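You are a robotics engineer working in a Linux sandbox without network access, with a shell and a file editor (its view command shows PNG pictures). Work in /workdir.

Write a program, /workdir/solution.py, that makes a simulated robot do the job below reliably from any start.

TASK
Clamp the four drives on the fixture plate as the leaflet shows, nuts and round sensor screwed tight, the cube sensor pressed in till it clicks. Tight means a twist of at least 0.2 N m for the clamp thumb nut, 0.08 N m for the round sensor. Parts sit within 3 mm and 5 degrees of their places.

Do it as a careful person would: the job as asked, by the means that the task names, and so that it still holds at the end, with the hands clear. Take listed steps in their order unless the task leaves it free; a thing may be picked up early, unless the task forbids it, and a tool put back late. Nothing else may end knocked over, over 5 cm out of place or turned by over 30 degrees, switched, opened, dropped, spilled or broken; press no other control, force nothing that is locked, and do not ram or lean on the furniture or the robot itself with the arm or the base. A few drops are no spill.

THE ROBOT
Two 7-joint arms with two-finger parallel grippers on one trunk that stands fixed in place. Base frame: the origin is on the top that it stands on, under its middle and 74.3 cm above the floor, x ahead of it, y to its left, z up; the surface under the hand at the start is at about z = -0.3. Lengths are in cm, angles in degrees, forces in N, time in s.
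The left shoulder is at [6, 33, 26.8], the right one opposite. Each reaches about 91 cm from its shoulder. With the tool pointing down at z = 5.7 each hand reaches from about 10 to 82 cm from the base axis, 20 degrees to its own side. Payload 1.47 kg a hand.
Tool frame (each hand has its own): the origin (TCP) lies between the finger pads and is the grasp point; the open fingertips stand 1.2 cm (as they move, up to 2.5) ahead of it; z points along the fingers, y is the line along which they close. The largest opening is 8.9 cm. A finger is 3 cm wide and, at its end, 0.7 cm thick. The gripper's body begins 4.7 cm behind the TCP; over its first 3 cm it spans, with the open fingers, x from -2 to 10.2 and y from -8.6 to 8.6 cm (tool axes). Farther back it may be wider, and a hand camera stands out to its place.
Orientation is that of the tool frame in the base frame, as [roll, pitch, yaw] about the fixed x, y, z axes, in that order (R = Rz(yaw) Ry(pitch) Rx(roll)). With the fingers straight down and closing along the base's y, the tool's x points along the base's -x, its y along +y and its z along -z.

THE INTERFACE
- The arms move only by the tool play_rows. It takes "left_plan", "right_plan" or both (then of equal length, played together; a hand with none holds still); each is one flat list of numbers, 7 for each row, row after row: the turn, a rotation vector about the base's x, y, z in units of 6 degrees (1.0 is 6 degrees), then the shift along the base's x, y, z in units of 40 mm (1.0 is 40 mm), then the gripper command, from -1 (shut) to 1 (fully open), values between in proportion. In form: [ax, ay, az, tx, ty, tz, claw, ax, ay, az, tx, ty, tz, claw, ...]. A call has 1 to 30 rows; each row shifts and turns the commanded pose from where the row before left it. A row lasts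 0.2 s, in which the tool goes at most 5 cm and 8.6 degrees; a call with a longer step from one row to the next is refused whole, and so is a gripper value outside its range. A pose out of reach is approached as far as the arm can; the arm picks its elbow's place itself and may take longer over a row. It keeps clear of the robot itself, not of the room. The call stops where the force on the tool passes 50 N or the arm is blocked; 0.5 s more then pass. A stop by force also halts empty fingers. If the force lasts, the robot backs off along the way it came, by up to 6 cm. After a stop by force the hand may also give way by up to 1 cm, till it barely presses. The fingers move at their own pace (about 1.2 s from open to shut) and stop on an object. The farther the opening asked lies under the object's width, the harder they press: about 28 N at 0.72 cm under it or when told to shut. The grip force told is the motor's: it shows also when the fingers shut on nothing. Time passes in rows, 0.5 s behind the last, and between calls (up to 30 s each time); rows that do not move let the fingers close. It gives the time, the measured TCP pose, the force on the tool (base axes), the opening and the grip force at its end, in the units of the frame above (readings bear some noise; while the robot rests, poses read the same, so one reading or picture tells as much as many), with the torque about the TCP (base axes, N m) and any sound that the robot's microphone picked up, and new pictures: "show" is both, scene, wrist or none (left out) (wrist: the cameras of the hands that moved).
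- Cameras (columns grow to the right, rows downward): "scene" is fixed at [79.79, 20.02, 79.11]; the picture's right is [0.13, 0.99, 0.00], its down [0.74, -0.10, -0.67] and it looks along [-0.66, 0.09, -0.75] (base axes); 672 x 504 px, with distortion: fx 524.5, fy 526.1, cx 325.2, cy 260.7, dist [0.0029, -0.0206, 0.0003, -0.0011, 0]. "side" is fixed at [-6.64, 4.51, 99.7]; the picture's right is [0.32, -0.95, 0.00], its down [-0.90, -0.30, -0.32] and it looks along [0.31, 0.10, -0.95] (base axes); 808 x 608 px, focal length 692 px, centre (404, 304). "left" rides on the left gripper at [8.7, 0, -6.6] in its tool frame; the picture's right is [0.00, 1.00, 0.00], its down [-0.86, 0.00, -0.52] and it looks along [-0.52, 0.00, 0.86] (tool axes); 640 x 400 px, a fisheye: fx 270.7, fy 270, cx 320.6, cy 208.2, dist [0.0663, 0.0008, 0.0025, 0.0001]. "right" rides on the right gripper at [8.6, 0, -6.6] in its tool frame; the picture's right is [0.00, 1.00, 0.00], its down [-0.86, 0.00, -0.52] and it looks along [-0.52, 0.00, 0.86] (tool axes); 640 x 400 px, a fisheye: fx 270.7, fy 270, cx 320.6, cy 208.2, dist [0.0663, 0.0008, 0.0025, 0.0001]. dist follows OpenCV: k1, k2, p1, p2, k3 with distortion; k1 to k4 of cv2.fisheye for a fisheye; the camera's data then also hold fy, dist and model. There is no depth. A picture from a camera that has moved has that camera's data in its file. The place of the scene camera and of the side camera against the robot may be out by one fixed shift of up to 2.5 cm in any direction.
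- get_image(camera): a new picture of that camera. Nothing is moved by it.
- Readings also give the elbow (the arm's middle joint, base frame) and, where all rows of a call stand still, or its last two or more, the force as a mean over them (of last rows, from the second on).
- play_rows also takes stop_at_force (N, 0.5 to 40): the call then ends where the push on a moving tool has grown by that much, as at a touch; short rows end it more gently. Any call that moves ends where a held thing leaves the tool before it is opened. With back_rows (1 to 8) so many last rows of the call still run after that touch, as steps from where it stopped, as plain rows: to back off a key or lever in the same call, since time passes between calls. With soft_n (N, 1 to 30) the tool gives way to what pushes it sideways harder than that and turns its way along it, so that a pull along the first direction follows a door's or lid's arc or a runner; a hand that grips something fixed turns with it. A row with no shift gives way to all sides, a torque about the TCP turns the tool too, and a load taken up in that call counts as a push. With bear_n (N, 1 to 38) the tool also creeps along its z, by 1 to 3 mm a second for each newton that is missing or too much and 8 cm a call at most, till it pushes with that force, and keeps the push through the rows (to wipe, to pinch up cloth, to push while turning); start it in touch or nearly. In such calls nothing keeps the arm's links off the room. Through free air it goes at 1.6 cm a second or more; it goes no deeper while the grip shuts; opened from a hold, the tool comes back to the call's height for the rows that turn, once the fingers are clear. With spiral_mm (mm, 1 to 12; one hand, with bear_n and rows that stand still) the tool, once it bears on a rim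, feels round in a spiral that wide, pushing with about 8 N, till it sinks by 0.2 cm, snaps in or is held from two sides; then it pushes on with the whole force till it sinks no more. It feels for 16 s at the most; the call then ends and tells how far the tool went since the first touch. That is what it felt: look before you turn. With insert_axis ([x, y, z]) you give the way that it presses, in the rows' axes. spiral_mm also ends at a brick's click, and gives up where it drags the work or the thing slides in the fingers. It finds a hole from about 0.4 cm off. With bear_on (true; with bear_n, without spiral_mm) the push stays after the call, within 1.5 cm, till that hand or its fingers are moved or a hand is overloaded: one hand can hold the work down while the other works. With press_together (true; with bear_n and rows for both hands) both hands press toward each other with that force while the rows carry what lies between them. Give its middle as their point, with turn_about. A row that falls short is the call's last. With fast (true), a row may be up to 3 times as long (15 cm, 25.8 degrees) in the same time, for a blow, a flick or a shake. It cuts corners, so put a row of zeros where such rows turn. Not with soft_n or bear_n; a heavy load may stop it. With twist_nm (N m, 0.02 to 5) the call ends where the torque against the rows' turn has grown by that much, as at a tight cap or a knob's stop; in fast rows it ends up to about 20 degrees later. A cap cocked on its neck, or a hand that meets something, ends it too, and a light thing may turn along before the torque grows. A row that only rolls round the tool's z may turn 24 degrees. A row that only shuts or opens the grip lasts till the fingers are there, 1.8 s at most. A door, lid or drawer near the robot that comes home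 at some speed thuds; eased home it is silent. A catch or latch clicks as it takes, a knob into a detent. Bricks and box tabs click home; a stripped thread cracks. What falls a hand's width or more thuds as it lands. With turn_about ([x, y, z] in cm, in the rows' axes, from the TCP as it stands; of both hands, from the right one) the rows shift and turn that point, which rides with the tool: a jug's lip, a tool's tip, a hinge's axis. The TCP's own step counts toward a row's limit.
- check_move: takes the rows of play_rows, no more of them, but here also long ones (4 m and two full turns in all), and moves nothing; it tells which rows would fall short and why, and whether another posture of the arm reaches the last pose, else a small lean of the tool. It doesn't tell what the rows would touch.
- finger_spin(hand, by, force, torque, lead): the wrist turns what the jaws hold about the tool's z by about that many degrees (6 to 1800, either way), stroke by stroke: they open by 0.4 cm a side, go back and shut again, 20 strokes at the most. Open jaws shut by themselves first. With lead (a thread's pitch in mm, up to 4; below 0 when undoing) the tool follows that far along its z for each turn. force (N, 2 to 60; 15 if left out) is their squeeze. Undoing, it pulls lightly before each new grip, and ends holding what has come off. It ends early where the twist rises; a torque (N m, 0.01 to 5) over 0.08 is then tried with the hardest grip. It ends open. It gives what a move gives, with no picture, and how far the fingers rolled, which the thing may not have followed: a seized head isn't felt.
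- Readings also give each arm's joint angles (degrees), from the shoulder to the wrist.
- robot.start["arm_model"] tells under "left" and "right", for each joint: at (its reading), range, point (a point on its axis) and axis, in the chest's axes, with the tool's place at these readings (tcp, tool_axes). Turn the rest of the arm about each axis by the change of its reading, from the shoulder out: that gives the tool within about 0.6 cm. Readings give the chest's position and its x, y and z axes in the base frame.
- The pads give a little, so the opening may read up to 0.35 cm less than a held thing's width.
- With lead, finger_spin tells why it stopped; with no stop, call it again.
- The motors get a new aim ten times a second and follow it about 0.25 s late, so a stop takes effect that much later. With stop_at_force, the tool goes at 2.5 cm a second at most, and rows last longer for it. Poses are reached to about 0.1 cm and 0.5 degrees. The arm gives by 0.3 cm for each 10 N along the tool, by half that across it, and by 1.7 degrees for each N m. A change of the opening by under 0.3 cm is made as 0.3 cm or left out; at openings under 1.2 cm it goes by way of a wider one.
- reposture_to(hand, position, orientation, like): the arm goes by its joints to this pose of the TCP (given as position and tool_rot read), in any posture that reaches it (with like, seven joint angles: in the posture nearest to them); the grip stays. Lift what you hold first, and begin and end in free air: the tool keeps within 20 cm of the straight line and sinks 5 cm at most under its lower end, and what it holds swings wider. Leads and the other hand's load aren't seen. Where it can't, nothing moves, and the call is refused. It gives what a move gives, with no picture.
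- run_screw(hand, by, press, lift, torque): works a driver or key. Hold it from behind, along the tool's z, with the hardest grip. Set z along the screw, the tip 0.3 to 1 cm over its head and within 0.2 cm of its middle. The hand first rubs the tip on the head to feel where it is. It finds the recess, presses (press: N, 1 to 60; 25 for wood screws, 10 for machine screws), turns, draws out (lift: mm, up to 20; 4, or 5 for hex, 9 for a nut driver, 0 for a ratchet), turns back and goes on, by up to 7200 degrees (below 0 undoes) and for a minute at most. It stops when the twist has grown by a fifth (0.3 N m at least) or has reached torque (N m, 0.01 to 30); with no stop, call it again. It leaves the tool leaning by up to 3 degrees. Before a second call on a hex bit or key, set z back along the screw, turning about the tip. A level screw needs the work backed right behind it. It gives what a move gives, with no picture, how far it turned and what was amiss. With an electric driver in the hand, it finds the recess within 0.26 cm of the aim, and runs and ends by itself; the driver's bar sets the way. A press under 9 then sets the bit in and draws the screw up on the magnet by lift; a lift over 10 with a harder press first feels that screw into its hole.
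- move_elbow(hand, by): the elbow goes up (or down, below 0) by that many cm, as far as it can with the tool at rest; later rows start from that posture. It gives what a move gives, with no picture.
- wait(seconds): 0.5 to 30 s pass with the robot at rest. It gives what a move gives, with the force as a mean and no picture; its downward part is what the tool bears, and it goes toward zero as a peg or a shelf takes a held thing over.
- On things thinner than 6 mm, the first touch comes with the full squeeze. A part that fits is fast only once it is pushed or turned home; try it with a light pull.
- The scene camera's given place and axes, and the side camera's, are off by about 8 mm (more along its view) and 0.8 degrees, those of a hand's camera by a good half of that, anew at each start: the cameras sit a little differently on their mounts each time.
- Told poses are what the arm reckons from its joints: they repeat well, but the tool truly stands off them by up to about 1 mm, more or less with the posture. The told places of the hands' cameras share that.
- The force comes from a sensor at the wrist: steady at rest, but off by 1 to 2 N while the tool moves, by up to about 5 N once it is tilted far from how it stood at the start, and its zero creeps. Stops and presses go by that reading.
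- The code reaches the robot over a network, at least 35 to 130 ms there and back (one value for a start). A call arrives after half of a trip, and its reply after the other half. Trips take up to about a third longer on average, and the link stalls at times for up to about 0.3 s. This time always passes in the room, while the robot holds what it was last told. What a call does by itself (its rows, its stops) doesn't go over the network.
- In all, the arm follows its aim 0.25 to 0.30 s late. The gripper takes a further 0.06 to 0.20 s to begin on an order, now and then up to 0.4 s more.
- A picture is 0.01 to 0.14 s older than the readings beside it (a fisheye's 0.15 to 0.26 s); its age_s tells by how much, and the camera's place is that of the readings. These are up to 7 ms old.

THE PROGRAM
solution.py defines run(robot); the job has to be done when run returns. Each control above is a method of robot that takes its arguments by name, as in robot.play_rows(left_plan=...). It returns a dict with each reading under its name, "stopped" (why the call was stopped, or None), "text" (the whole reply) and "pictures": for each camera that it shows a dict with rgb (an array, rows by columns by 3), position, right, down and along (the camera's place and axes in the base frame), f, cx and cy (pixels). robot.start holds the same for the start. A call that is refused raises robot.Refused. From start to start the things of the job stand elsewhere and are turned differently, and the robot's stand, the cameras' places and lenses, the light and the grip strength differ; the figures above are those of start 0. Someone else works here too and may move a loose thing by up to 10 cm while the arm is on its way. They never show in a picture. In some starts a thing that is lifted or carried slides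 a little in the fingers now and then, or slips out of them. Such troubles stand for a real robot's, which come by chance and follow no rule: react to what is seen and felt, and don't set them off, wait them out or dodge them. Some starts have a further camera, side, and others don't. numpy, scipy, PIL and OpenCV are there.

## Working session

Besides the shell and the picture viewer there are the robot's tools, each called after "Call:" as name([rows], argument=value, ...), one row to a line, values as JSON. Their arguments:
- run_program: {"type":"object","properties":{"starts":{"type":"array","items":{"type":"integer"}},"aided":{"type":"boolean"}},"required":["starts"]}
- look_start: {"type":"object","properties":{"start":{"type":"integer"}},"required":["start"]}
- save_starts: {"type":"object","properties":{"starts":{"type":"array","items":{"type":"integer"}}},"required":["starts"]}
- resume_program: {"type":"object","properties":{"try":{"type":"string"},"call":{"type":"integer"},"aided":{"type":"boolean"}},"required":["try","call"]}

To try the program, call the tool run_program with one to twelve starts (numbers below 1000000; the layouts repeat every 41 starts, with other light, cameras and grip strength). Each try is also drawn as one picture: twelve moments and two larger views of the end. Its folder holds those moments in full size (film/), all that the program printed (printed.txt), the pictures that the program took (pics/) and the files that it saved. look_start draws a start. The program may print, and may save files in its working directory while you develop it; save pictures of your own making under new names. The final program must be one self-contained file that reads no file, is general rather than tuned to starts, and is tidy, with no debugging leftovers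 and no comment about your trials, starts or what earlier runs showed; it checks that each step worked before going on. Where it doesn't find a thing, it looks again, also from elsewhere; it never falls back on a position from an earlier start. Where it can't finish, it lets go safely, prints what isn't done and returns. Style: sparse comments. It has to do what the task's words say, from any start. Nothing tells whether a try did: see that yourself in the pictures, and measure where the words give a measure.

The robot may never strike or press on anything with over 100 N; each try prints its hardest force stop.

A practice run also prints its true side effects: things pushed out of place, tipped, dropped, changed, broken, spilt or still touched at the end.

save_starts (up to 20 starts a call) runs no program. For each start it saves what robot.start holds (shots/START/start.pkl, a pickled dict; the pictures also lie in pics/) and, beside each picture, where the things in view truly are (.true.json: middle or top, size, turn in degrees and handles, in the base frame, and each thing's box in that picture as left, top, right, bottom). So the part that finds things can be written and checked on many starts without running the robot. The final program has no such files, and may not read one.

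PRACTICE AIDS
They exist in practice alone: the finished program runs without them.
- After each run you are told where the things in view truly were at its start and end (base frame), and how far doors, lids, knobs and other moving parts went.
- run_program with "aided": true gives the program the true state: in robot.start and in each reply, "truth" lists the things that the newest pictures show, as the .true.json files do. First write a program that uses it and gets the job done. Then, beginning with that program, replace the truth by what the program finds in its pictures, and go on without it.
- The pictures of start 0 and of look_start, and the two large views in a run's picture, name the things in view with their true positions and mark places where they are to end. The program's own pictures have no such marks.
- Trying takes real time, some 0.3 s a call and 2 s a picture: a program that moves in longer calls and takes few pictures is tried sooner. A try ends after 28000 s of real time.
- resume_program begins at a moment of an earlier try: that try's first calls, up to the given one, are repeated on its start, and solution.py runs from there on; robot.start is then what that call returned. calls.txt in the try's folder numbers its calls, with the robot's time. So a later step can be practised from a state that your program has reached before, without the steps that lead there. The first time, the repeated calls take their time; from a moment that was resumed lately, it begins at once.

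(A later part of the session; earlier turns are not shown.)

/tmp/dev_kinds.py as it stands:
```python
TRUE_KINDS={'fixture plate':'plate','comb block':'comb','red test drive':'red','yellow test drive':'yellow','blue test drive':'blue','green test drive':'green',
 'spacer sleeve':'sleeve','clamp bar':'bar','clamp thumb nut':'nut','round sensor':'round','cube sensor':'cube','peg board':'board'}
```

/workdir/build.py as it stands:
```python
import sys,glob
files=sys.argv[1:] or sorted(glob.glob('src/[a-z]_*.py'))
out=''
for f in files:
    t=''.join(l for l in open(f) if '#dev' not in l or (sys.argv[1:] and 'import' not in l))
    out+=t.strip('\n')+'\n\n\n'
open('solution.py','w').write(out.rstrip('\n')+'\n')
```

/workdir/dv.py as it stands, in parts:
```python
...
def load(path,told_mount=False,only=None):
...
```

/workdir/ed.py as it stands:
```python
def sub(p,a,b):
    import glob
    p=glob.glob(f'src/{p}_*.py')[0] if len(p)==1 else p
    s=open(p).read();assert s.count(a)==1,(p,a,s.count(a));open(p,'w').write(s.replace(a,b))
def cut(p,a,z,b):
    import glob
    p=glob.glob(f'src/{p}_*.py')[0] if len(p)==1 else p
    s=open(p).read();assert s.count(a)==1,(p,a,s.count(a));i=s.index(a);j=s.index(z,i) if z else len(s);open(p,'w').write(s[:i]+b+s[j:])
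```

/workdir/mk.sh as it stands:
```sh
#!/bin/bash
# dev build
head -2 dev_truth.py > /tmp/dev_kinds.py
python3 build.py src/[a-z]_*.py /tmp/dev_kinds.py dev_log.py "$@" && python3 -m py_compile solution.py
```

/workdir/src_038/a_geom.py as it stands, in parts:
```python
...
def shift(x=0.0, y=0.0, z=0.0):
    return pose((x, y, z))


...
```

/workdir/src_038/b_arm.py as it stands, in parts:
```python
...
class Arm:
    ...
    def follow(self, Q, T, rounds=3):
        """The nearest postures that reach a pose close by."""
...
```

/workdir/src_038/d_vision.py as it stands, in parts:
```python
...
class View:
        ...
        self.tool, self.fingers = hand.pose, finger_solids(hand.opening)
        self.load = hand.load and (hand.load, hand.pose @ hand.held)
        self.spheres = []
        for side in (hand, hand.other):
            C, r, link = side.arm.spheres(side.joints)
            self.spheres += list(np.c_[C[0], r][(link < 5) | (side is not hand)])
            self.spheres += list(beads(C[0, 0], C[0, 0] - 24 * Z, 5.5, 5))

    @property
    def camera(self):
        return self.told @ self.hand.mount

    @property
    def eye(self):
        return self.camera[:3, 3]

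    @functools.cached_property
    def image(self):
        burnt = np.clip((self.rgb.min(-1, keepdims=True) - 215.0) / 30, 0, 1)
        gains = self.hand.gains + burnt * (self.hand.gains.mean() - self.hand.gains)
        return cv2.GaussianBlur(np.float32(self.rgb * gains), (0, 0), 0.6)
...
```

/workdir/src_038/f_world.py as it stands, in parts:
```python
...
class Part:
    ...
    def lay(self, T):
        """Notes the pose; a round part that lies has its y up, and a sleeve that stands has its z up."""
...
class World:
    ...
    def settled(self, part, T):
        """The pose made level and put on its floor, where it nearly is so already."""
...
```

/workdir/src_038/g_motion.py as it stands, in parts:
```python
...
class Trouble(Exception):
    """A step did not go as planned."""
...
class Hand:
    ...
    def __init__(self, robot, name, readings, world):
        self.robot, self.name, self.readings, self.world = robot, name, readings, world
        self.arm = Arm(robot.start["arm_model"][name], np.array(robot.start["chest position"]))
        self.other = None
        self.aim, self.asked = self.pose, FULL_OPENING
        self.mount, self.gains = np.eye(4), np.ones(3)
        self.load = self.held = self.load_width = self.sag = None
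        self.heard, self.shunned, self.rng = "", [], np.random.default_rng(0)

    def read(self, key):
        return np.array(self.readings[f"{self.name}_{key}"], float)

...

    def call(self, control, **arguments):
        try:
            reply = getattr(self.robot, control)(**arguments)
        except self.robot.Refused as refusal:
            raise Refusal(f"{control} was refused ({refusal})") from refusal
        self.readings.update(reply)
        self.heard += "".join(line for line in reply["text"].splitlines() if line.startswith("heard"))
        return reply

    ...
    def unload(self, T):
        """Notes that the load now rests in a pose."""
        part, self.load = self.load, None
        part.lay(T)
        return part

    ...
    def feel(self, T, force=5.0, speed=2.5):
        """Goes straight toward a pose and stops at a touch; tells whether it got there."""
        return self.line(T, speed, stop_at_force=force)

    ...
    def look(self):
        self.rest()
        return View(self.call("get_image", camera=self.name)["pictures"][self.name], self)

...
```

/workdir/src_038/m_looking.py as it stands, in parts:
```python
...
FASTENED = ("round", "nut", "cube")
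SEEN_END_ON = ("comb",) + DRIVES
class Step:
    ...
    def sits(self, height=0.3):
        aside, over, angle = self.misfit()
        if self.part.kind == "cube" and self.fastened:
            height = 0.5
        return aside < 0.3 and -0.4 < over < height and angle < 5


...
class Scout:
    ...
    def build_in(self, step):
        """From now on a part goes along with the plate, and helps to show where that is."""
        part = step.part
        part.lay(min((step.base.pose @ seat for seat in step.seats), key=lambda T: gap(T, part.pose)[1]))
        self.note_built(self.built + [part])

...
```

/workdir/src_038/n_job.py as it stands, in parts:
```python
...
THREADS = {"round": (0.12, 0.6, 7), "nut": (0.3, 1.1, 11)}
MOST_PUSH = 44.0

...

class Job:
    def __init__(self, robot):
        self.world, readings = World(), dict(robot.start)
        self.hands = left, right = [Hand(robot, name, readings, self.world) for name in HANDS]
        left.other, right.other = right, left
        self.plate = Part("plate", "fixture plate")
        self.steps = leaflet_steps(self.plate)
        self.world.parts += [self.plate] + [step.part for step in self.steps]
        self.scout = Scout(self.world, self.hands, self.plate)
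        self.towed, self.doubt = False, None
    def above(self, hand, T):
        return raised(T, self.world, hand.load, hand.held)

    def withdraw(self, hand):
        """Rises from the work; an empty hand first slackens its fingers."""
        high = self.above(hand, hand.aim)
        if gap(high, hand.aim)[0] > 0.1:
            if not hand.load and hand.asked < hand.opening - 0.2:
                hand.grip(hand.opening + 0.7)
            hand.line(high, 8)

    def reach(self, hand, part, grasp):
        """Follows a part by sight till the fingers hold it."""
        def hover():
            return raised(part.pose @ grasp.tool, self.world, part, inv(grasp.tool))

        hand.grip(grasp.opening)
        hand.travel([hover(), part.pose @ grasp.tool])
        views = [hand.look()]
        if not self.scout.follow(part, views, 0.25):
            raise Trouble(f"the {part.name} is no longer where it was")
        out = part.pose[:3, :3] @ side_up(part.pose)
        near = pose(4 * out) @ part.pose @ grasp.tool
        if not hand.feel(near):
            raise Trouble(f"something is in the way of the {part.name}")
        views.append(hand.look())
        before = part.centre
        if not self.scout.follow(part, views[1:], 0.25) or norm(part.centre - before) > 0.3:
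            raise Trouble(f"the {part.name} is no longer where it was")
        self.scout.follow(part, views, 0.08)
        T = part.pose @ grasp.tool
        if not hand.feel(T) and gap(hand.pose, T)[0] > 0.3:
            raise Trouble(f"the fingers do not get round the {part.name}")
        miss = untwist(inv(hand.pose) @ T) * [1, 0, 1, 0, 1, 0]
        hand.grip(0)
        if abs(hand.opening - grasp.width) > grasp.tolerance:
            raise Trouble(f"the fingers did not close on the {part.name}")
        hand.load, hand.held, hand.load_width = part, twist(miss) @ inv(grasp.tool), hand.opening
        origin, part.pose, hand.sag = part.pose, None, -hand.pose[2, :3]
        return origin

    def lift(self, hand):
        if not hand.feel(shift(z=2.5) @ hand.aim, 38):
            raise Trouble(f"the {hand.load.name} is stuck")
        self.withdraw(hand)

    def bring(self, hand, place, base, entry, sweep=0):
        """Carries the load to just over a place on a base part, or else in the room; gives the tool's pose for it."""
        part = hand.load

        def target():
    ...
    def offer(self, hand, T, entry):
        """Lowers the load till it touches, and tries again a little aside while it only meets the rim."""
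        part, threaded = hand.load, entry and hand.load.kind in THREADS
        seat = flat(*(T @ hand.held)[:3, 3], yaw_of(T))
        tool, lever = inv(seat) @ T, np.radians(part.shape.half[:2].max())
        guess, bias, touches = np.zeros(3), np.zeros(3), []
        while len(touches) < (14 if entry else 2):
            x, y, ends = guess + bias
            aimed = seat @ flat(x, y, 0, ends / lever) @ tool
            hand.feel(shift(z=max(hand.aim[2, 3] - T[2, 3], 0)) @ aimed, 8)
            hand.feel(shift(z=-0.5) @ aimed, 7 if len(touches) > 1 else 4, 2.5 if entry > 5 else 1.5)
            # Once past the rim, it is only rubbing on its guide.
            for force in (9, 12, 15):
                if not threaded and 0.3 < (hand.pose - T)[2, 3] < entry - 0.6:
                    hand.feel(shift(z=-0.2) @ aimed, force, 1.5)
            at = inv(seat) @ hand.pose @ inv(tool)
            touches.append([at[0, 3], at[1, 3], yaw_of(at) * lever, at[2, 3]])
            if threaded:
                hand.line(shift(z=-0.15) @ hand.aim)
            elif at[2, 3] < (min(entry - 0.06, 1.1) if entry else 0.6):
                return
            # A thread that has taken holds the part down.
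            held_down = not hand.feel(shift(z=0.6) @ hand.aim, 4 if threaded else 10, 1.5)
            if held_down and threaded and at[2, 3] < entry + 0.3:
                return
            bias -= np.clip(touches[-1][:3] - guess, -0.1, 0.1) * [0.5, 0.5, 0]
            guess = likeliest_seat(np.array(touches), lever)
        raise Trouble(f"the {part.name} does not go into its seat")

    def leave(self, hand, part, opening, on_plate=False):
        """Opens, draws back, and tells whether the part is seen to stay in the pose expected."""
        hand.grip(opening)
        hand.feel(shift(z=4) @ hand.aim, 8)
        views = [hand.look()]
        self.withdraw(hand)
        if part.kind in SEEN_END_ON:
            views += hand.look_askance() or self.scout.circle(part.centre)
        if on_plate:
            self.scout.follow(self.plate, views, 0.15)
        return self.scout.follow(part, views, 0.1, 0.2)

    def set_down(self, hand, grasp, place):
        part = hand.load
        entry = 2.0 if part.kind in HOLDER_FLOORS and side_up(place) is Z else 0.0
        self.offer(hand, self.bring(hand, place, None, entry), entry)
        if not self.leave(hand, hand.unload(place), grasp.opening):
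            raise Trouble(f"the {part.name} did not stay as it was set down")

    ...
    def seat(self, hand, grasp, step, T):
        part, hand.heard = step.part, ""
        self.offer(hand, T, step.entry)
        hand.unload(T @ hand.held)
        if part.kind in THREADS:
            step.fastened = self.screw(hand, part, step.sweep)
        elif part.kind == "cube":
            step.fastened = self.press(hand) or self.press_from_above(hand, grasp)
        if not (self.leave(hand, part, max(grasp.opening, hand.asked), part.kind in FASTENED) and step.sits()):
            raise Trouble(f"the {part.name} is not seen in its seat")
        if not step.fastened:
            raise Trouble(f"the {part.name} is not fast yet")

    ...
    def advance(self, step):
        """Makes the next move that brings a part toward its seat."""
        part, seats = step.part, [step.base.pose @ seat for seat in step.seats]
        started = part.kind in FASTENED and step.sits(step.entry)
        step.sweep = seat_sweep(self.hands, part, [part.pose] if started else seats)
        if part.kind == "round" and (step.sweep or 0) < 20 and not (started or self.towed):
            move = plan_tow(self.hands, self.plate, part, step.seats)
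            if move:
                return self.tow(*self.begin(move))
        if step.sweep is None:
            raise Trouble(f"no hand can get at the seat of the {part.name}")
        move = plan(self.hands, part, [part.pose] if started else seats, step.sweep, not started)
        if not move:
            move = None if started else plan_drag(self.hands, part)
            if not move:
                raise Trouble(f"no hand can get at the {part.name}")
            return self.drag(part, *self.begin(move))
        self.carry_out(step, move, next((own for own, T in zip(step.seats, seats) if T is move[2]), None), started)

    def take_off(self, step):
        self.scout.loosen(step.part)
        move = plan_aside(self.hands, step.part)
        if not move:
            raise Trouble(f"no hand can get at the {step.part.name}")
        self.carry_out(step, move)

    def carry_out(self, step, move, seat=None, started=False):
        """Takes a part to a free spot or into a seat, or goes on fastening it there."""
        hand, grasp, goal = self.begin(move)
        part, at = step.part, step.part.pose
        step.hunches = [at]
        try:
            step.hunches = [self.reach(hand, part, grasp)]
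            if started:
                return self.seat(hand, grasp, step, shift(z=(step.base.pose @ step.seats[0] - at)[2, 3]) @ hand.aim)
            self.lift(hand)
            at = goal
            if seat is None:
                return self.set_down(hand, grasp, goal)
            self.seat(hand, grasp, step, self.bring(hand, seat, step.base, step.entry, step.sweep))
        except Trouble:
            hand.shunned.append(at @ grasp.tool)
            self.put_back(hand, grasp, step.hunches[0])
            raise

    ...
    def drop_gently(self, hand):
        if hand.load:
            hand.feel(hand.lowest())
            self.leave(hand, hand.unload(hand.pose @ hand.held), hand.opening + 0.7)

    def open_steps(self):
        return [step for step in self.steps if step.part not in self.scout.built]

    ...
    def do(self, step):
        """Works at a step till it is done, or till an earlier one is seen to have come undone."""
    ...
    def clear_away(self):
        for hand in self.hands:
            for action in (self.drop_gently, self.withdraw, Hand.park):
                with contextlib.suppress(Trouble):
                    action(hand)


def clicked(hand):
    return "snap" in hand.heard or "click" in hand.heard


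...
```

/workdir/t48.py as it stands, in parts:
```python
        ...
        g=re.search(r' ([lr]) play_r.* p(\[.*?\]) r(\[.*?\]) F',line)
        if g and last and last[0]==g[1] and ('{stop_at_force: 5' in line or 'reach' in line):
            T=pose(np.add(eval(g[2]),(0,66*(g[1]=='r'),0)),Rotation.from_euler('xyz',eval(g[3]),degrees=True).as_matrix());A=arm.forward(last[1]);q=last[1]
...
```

```bash
cd /workdir && cat > /tmp/e.py <<'E'
from ed import *
sub('g','self.load = self.held = self.load_width = self.sag = None','self.load = self.held = self.load_width = self.sag = self.tare = None')
sub('g','''    def call(self, control, **arguments):''','''    @property
    def weight(self):
        return -self.read("wrist_force")[2]

    def call(self, control, **arguments):''')
sub('n','''        views.append(hand.look())
        before = part.centre
''','''        views.append(hand.look())
        before, hand.tare = part.centre, hand.weight
''')
sub('n','''    def lift(self, hand):
        if not hand.feel(shift(z=2.5) @ hand.aim, 38):
            raise Trouble(f"the {hand.load.name} is stuck")
        self.withdraw(hand)
''','''    def lift(self, hand):
        """Raises the load, but lets it go again if it is held fast or takes something heavier along."""
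        part, before = hand.load, max(hand.weight, hand.tare)
        rise = min((self.above(hand, hand.aim) - hand.aim)[2, 3], 2.5)
        if not hand.feel(shift(z=rise) @ hand.aim, 30) or hand.weight - before > MOST_WEIGHT:
            self.drop_gently(hand)
            raise Trouble(f"the {part.name} is stuck")
        self.withdraw(hand)
''')
sub('n','MOST_PUSH = 44.0','MOST_PUSH, MOST_WEIGHT = 44.0, 3.5')
sub('n','''                        self.withdraw(hand)
                        self.set_down(hand, grasp, place)''','''                        self.lift(hand)
                        self.set_down(hand, grasp, place)''')
sub('n','''            elif at[2, 3] < (min(entry - 0.06, 1.1) if entry else 0.6):
                return''','''            elif clicked(hand) or has_entered([touch[3] for touch in touches], entry):
                return''')
sub('n','''        guess, bias, touches = np.zeros(3), np.zeros(3), []
''','''        guess, bias, touches, hand.heard = np.zeros(3), np.zeros(3), [], ""
''')
sub('n','''        part, hand.heard = step.part, ""
''','''        part = step.part
''')
sub('n','''class Job:
''','''def has_entered(heights, entry):
    """Whether the last touch lies below a seat's rim, either as that was seen or as earlier touches have felt it."""
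    if not entry:
        return heights[-1] < 0.6
    return heights[-1] < max(min(entry - 0.06, 1.1), sorted(heights)[-2:][0] - 0.7 * entry)


def clicked(hand):
    return "snap" in hand.heard or "click" in hand.heard


class Job:
''')
sub('n','''                    action(hand)


def clicked(hand):
    return "snap" in hand.heard or "click" in hand.heard
''','''                    action(hand)
''')
sub('n','def leave(self, hand, part, opening, on_plate=False):','def leave(self, hand, part, opening, up=0.2, on_plate=False):')
sub('n','return self.scout.follow(part, views, 0.1, 0.2)','return self.scout.follow(part, views, 0.1, up)')
sub('n','''        if not self.leave(hand, hand.unload(place), grasp.opening):''','''        hand.unload(self.world.settled(part, place))
        if not self.leave(hand, part, grasp.opening, 0.2 if part.kind in SEEN_END_ON else 0.0):''')
sub('n','''        if not (self.leave(hand, part, max(grasp.opening, hand.asked), part.kind in FASTENED) and step.sits()):''','''        stays = self.leave(hand, part, max(grasp.opening, hand.asked), on_plate=part.kind in FASTENED)
        if not (stays and step.sits()):''')
sub('n','step.sits(step.entry)','step.sits(step.entry + 0.3)')
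E
PYTHONPATH=. python3 /tmp/e.py; grep -h "heard" runs/0[23]*/log.txt | sed 's/.*heard/heard/; s/|.*//' | sort | uniq -c; for f in runs/0[23]*/log.txt; do awk -v f=$f '/^STEP/{s=$2" "$3} /heard:.*(snap|click)/{ if (s!="cube sensor") print f,s,$1,$4}' $f; done | head
```

```text
     71 heard: snap
      3 heard: snap 
     31 heard: thud
     10 heard: thud 
      1 heard: thud, thud
```

```bash
cd /workdir && cat > exp_stuck.py <<'E'
_sd=Job.set_down
def _sd2(self,hand,grasp,place):
    p=hand.load;_sd(self,hand,grasp,place);p.lay(shift(z=.43)@p.pose)
Job.set_down=_sd2
_ca=Job.clear_away
def _ca2(self):
    for step in (self.steps[-1],):
        try: self.take_off(step)
        except Trouble as t: print('EXP',t)
        self.doubt=step
        while self.open_steps(): self.do(self.open_steps()[0])
    _ca(self)
Job.clear_away=_ca2
E
python3 resume.py 038 99 "cube sensor" exp_stuck.py
```

```text
call 592
```

Call:
resume_program(try="038_start99", call=592, aided=true)

```text
start 99: the program ran to its end; ended at 1521 s after 118 calls; force stops 0; side effects: none; picture: runs/039_start99/film.png
truly, at the start (base frame, cm): fixture plate middle [21.2, 16.6, 5.0], turned -86.0 degrees; comb block middle [7.8, 18.9, 0.9], turned -84.0 degrees; comb block middle [39.1, 3.6, 0.9], turned 98.0 degrees; red test drive middle [21.9, 32.3, 3.5], turned -90.0 degrees; yellow test drive middle [21.9, 37.5, 3.5], turned -90.0 degrees; blue test drive middle [22.0, 29.7, 3.5], turned -90.0 degrees; green test drive middle [21.9, 34.9, 3.5], turned -90.0 degrees; spacer sleeve middle [32.0, 3.6, 3.7], turned -85.0 degrees; spacer sleeve middle [32.5, -2.0, 3.7], turned -85.0 degrees; clamp bar middle [33.9, 32.5, 0.3], turned -85.0 degrees; clamp thumb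 nut middle [23.0, -8.0, 0.4], turned -35.0 degrees; clamp thumb nut middle [9.2, -6.2, 0.4], turned -96.0 degrees; round sensor middle [23.9, 2.7, 0.9], turned 130.0 degrees; cube sensor middle [36.7, 18.0, 0.2], turned 146.0 degrees; drive fixture leaflet middle [52.2, 19.6, 12.7], turned -87.0 degrees; peg board middle [26.1, 0.2, 0.5], turned -85.0 degrees
truly, at the end (base frame, cm): fixture plate middle [21.1, 16.7, 5.0], turned -86.0 degrees; comb block middle [16.2, 16.3, 2.2], turned -86.0 degrees; comb block middle [26.0, 17.0, 2.2], turned 94.0 degrees; red test drive middle [20.8, 20.5, 5.0], turned -86.0 degrees; yellow test drive middle [21.0, 17.9, 5.0], turned -86.0 degrees; blue test drive middle [21.1, 15.3, 5.0], turned -86.0 degrees; green test drive middle [21.4, 12.8, 5.0], turned -86.0 degrees; spacer sleeve middle [20.5, 23.8, 4.9], turned -89.0 degrees; spacer sleeve middle [21.7, 9.4, 4.9], turned -60.0 degrees; clamp bar middle [21.1, 16.6, 9.4], turned -85.0 degrees; clamp thumb nut middle [20.5, 23.8, 10.7], turned -41.0 degrees; clamp thumb nut middle [21.6, 9.5, 10.7], turned -103.0 degrees; round sensor middle [16.5, 8.9, 3.4], turned 140.0 degrees; cube sensor middle [21.1, 16.6, 10.8], turned -85.0 degrees
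EXP the cube sensor is stuck
The fixture is built.
```

```bash
cd /workdir && sed 's/{stop_at_force: /{/; s/ T\[[^]]*\]//; s/: the force on the tool.*//' runs/039_start99/log.txt | grep -v "play_r1 {8}\|play_r3 {10}\|repost\|play_r1  " | cut -c1-150 | sed -n '16,80p'
```

```text
   #621 1403.8 l play_r9 {8} p[34.86,17.2,6.25] r[180.0,-60.8,90.1] F[1.4,-0.4,-1.9] w2.81/0.0  
   #624 1407.2 l play_r7  p[34.9,17.15,15.95] r[180.0,-60.7,90.1] F[1.3,-0.3,-1.7] w2.81/0.1  
  fit v4 cube sensor 1 0.1 e0.65 p0.88 s0.57 n40 moved [0.09 0.19 0.  ] off[-0.01 -0.01  0.01] yaw0.4 tilt0.0/0
PLAN cube sensor sweep 0 ('left', 'cost 0.0', 'open 2.80', 'seat', array([21.13, 16.59,  9.71])) 0s
  fit v5 cube sensor 1 0.25 e0.60 p0.49 s0.30 n29 moved [-0.01 -0.04  0.  ] off[-0.01 -0.05  0.44] yaw0.5 tilt0.0/0
   #630 1419.3 l play_r20 {5.0} p[34.93,19.35,6.97] r[179.9,0.0,-89.4] F[0.0,0.0,0.7] w2.81/0.0  
  fit v6 cube sensor 1 0.25 e0.71 p0.88 s0.63 n47 moved [-0.01 -0.11  0.  ] off[-0.02 -0.16  0.44] yaw0.1 tilt0.0/0
  fit v6 cube sensor 2 0.08 e0.64 p0.74 s0.47 n75 moved [ 0.    0.02 -0.  ] off[-0.02 -0.14  0.44] yaw0.2 tilt0.0/0
   #633 1423.2 l play_r9 {5.0} p[34.91,19.31,3.02] r[179.9,0.0,-89.4] F[0.1,0.2,0.6] w2.81/0.1  
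   #635 1426.3 l play_r6 {30} p[34.93,19.3,5.56] r[179.9,0.0,-89.6] F[0.3,0.4,0.3] w1.59/27.9  
   #636 1428.3 l play_r7  p[34.89,19.28,16.66] r[179.9,0.0,-89.6] F[-0.1,0.6,-0.1] w1.59/28.1  
  fit v7 fixture plate 1 0.2 e0.62 p0.74 s0.46 n668 moved [ 0.04  0.05 -0.  ] off[0.07 0.04 0.03] yaw0.5 tilt0.0/0
  load v7 close e0.61 n48 wide e0.61  by [0.05 0.03 0.01] 0.2 off[ 0.06 -0.17  0.42] yaw0.3 tilt0.2/0
   #641 1434.0 l play_r5 {5.0} p[21.16,16.76,14.08] r[-180.0,0.0,-85.6] F[0.1,0.4,0.2] w1.59/27.9  
  load v8 close e0.68 n48 wide e0.68  by [ 0.08 -0.02  0.  ] 0.0 off[ 0.07 -0.23  0.41] yaw0.4 tilt0.2/0
  fit v8 clamp bar 2 0.05 e0.72 p0.69 s0.50 n286 moved [ 0.01 -0.12  0.01] off[ 0.09  0.02 -0.09] yaw-0.4 tilt0.0/0
  offer [21.19 16.71 12.9 ]
   #645 1437.7 l play_r6 {4} p[21.25,16.68,13.82] r[-180.0,0.0,-85.7] F[0.0,0.2,0.9] w1.59/27.8  stopped in row 3 (left hand)
   #648 1441.2 l play_r7 {4} p[21.1,16.65,13.8] r[180.0,0.0,-85.6] F[0.4,0.7,1.1] w1.59/28.1  stopped in row 4 (left hand)
   #649 1442.3 l play_r2 {10} p[21.06,16.68,14.41] r[-180.0,0.0,-85.7] F[-0.1,0.3,0.3] w1.59/27.5  
   #651 1444.7 l play_r7 {7} p[21.19,16.77,13.77] r[180.0,0.0,-85.7] F[-0.3,0.6,1.3] w1.59/28.2  stopped in row 5 (left hand)
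   #654 1448.4 l play_r7 {7} p[21.09,16.82,13.77] r[180.0,0.0,-85.7] F[0.2,0.5,0.9] w1.59/28.3  stopped in row 4 (left hand)
   #657 1452.1 l play_r7 {7} p[21.3,16.89,13.77] r[180.0,0.0,-85.7] F[0.1,0.5,0.7] w1.59/27.6  stopped in row 5 (left hand)
   #658 1453.2 l play_r2 {10} p[21.28,16.9,14.36] r[180.0,0.0,-85.7] F[0.0,0.4,0.1] w1.59/27.4  
   #660 1455.8 l play_r7 {7} p[21.21,16.43,13.46] r[179.9,-0.3,-85.6] F[-0.6,-0.1,1.4] w1.59/27.6  stopped in row 6 (left hand)
  offered [ 0.02 -0.28  0.56]
   #672 1468.0 l play_r2  p[21.18,16.45,13.33] r[179.9,-0.6,-85.6] F[-0.2,1.4,0.9] w1.59/27.7  
   #674 1471.7 l play_r9 {8} p[21.18,16.44,17.24] r[179.9,-0.1,-85.6] F[-0.2,0.4,0.4] w2.81/0.0  
  fit v9 fixture plate 1 0.15 e0.63 p0.74 s0.46 n651 moved [-0.  0. -0.] off[0.07 0.04 0.03] yaw0.5 tilt0.0/0
  fit v9 cube sensor 1 0.1 e0.76 p0.85 s0.65 n39 moved [-0.02  0.02  0.23] off[0.07 0.04 0.25] yaw-0.7 tilt2.2/0
DONE cube sensor [0.02 0.23 0.34]
  fit v10 cube sensor 1 0.25 e0.72 p0.90 s0.65 n39 moved [-0.09 -0.09  0.  ] off[-0.01 -0.06  0.02] yaw-0.3 tilt0.0/0
   #682 1480.4 l play_r1 {5.0} p[21.15,16.45,16.86] r[179.9,-0.2,94.9] F[0.0,0.4,0.6] w2.81/0.1  
  fit v11 cube sensor 1 0.25 e0.74 p0.93 s0.69 n39 moved [ 0.   -0.02  0.  ] off[-0.01 -0.08  0.02] yaw-0.6 tilt0.0/0
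  fit v11 cube sensor 2 0.08 e0.73 p0.92 s0.67 n78 moved [-0.    0.01  0.  ] off[-0.01 -0.07  0.02] yaw-0.4 tilt0.1/0
   #685 1484.0 l play_r8 {5.0} p[21.17,16.46,12.88] r[179.9,-0.3,94.8] F[0.1,0.3,0.3] w2.81/0.0  
   #687 1488.3 l play_r6 {30} p[21.09,16.43,15.37] r[-180.0,-0.4,94.4] F[0.4,0.6,-17.6] w1.59/27.8  
   #688 1490.5 l play_r30 {5.0} p[21.1,16.51,12.86] r[180.0,-0.3,94.4] F[0.9,0.6,-14.1] w1.59/27.8  stopped in row 7 (left hand)
   #690 1495.3 l play_r9 {8} p[21.1,16.39,16.77] r[180.0,-0.2,94.4] F[0.2,0.2,0.5] w2.29/0.0  
  fit v12 cube sensor 1 0.1 e0.81 p0.94 s0.76 n39 moved [-0.01  0.09  0.17] off[-0.01 -0.02  0.17] yaw-0.6 tilt2.8/0
TROUBLE the cube sensor is stuck
STEP cube sensor call 692 t 1496.4
LOCATE cube sensor
  fit v16 fixture plate 4 0.25 e0.63 p0.78 s0.49 n2250 moved [-0.06  0.05  0.04] off[ 0.   -0.01  0.08] yaw0.5 tilt0.0/0
  fit v16 cube sensor 4 0.25 e0.70 p0.86 s0.60 n113 moved [0.03 0.04 0.07] off[0.02 0.02 0.24] yaw-0.9 tilt0.5/0
  fit v16 cube sensor 4 0.25 e0.71 p0.86 s0.61 n113 moved [0.03 0.19 0.22] off[0.03 0.02 0.24] yaw-0.8 tilt0.5/0
  fit v16 cube sensor 4 0.25 e0.71 p0.86 s0.61 n113 moved [-0.06  0.09  0.22] off[0.02 0.02 0.24] yaw-0.9 tilt0.4/0
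  fit v16 cube sensor 4 0.25 e0.71 p0.86 s0.61 n113 moved [-0.06  0.09 -0.17] off[0.03 0.02 0.24] yaw-0.9 tilt0.5/0
LOCATED cube sensor [21.13 16.62 11.04] off[0.03 0.02 0.24] yaw-0.9 tilt0.4/0
DONE cube sensor [0.04 0.22 0.61]
END t 1521.4 real 1553 MB 237
```

```bash
cd /workdir && ./mk.sh && cp -r src src_040
```

```text
(no output)
```

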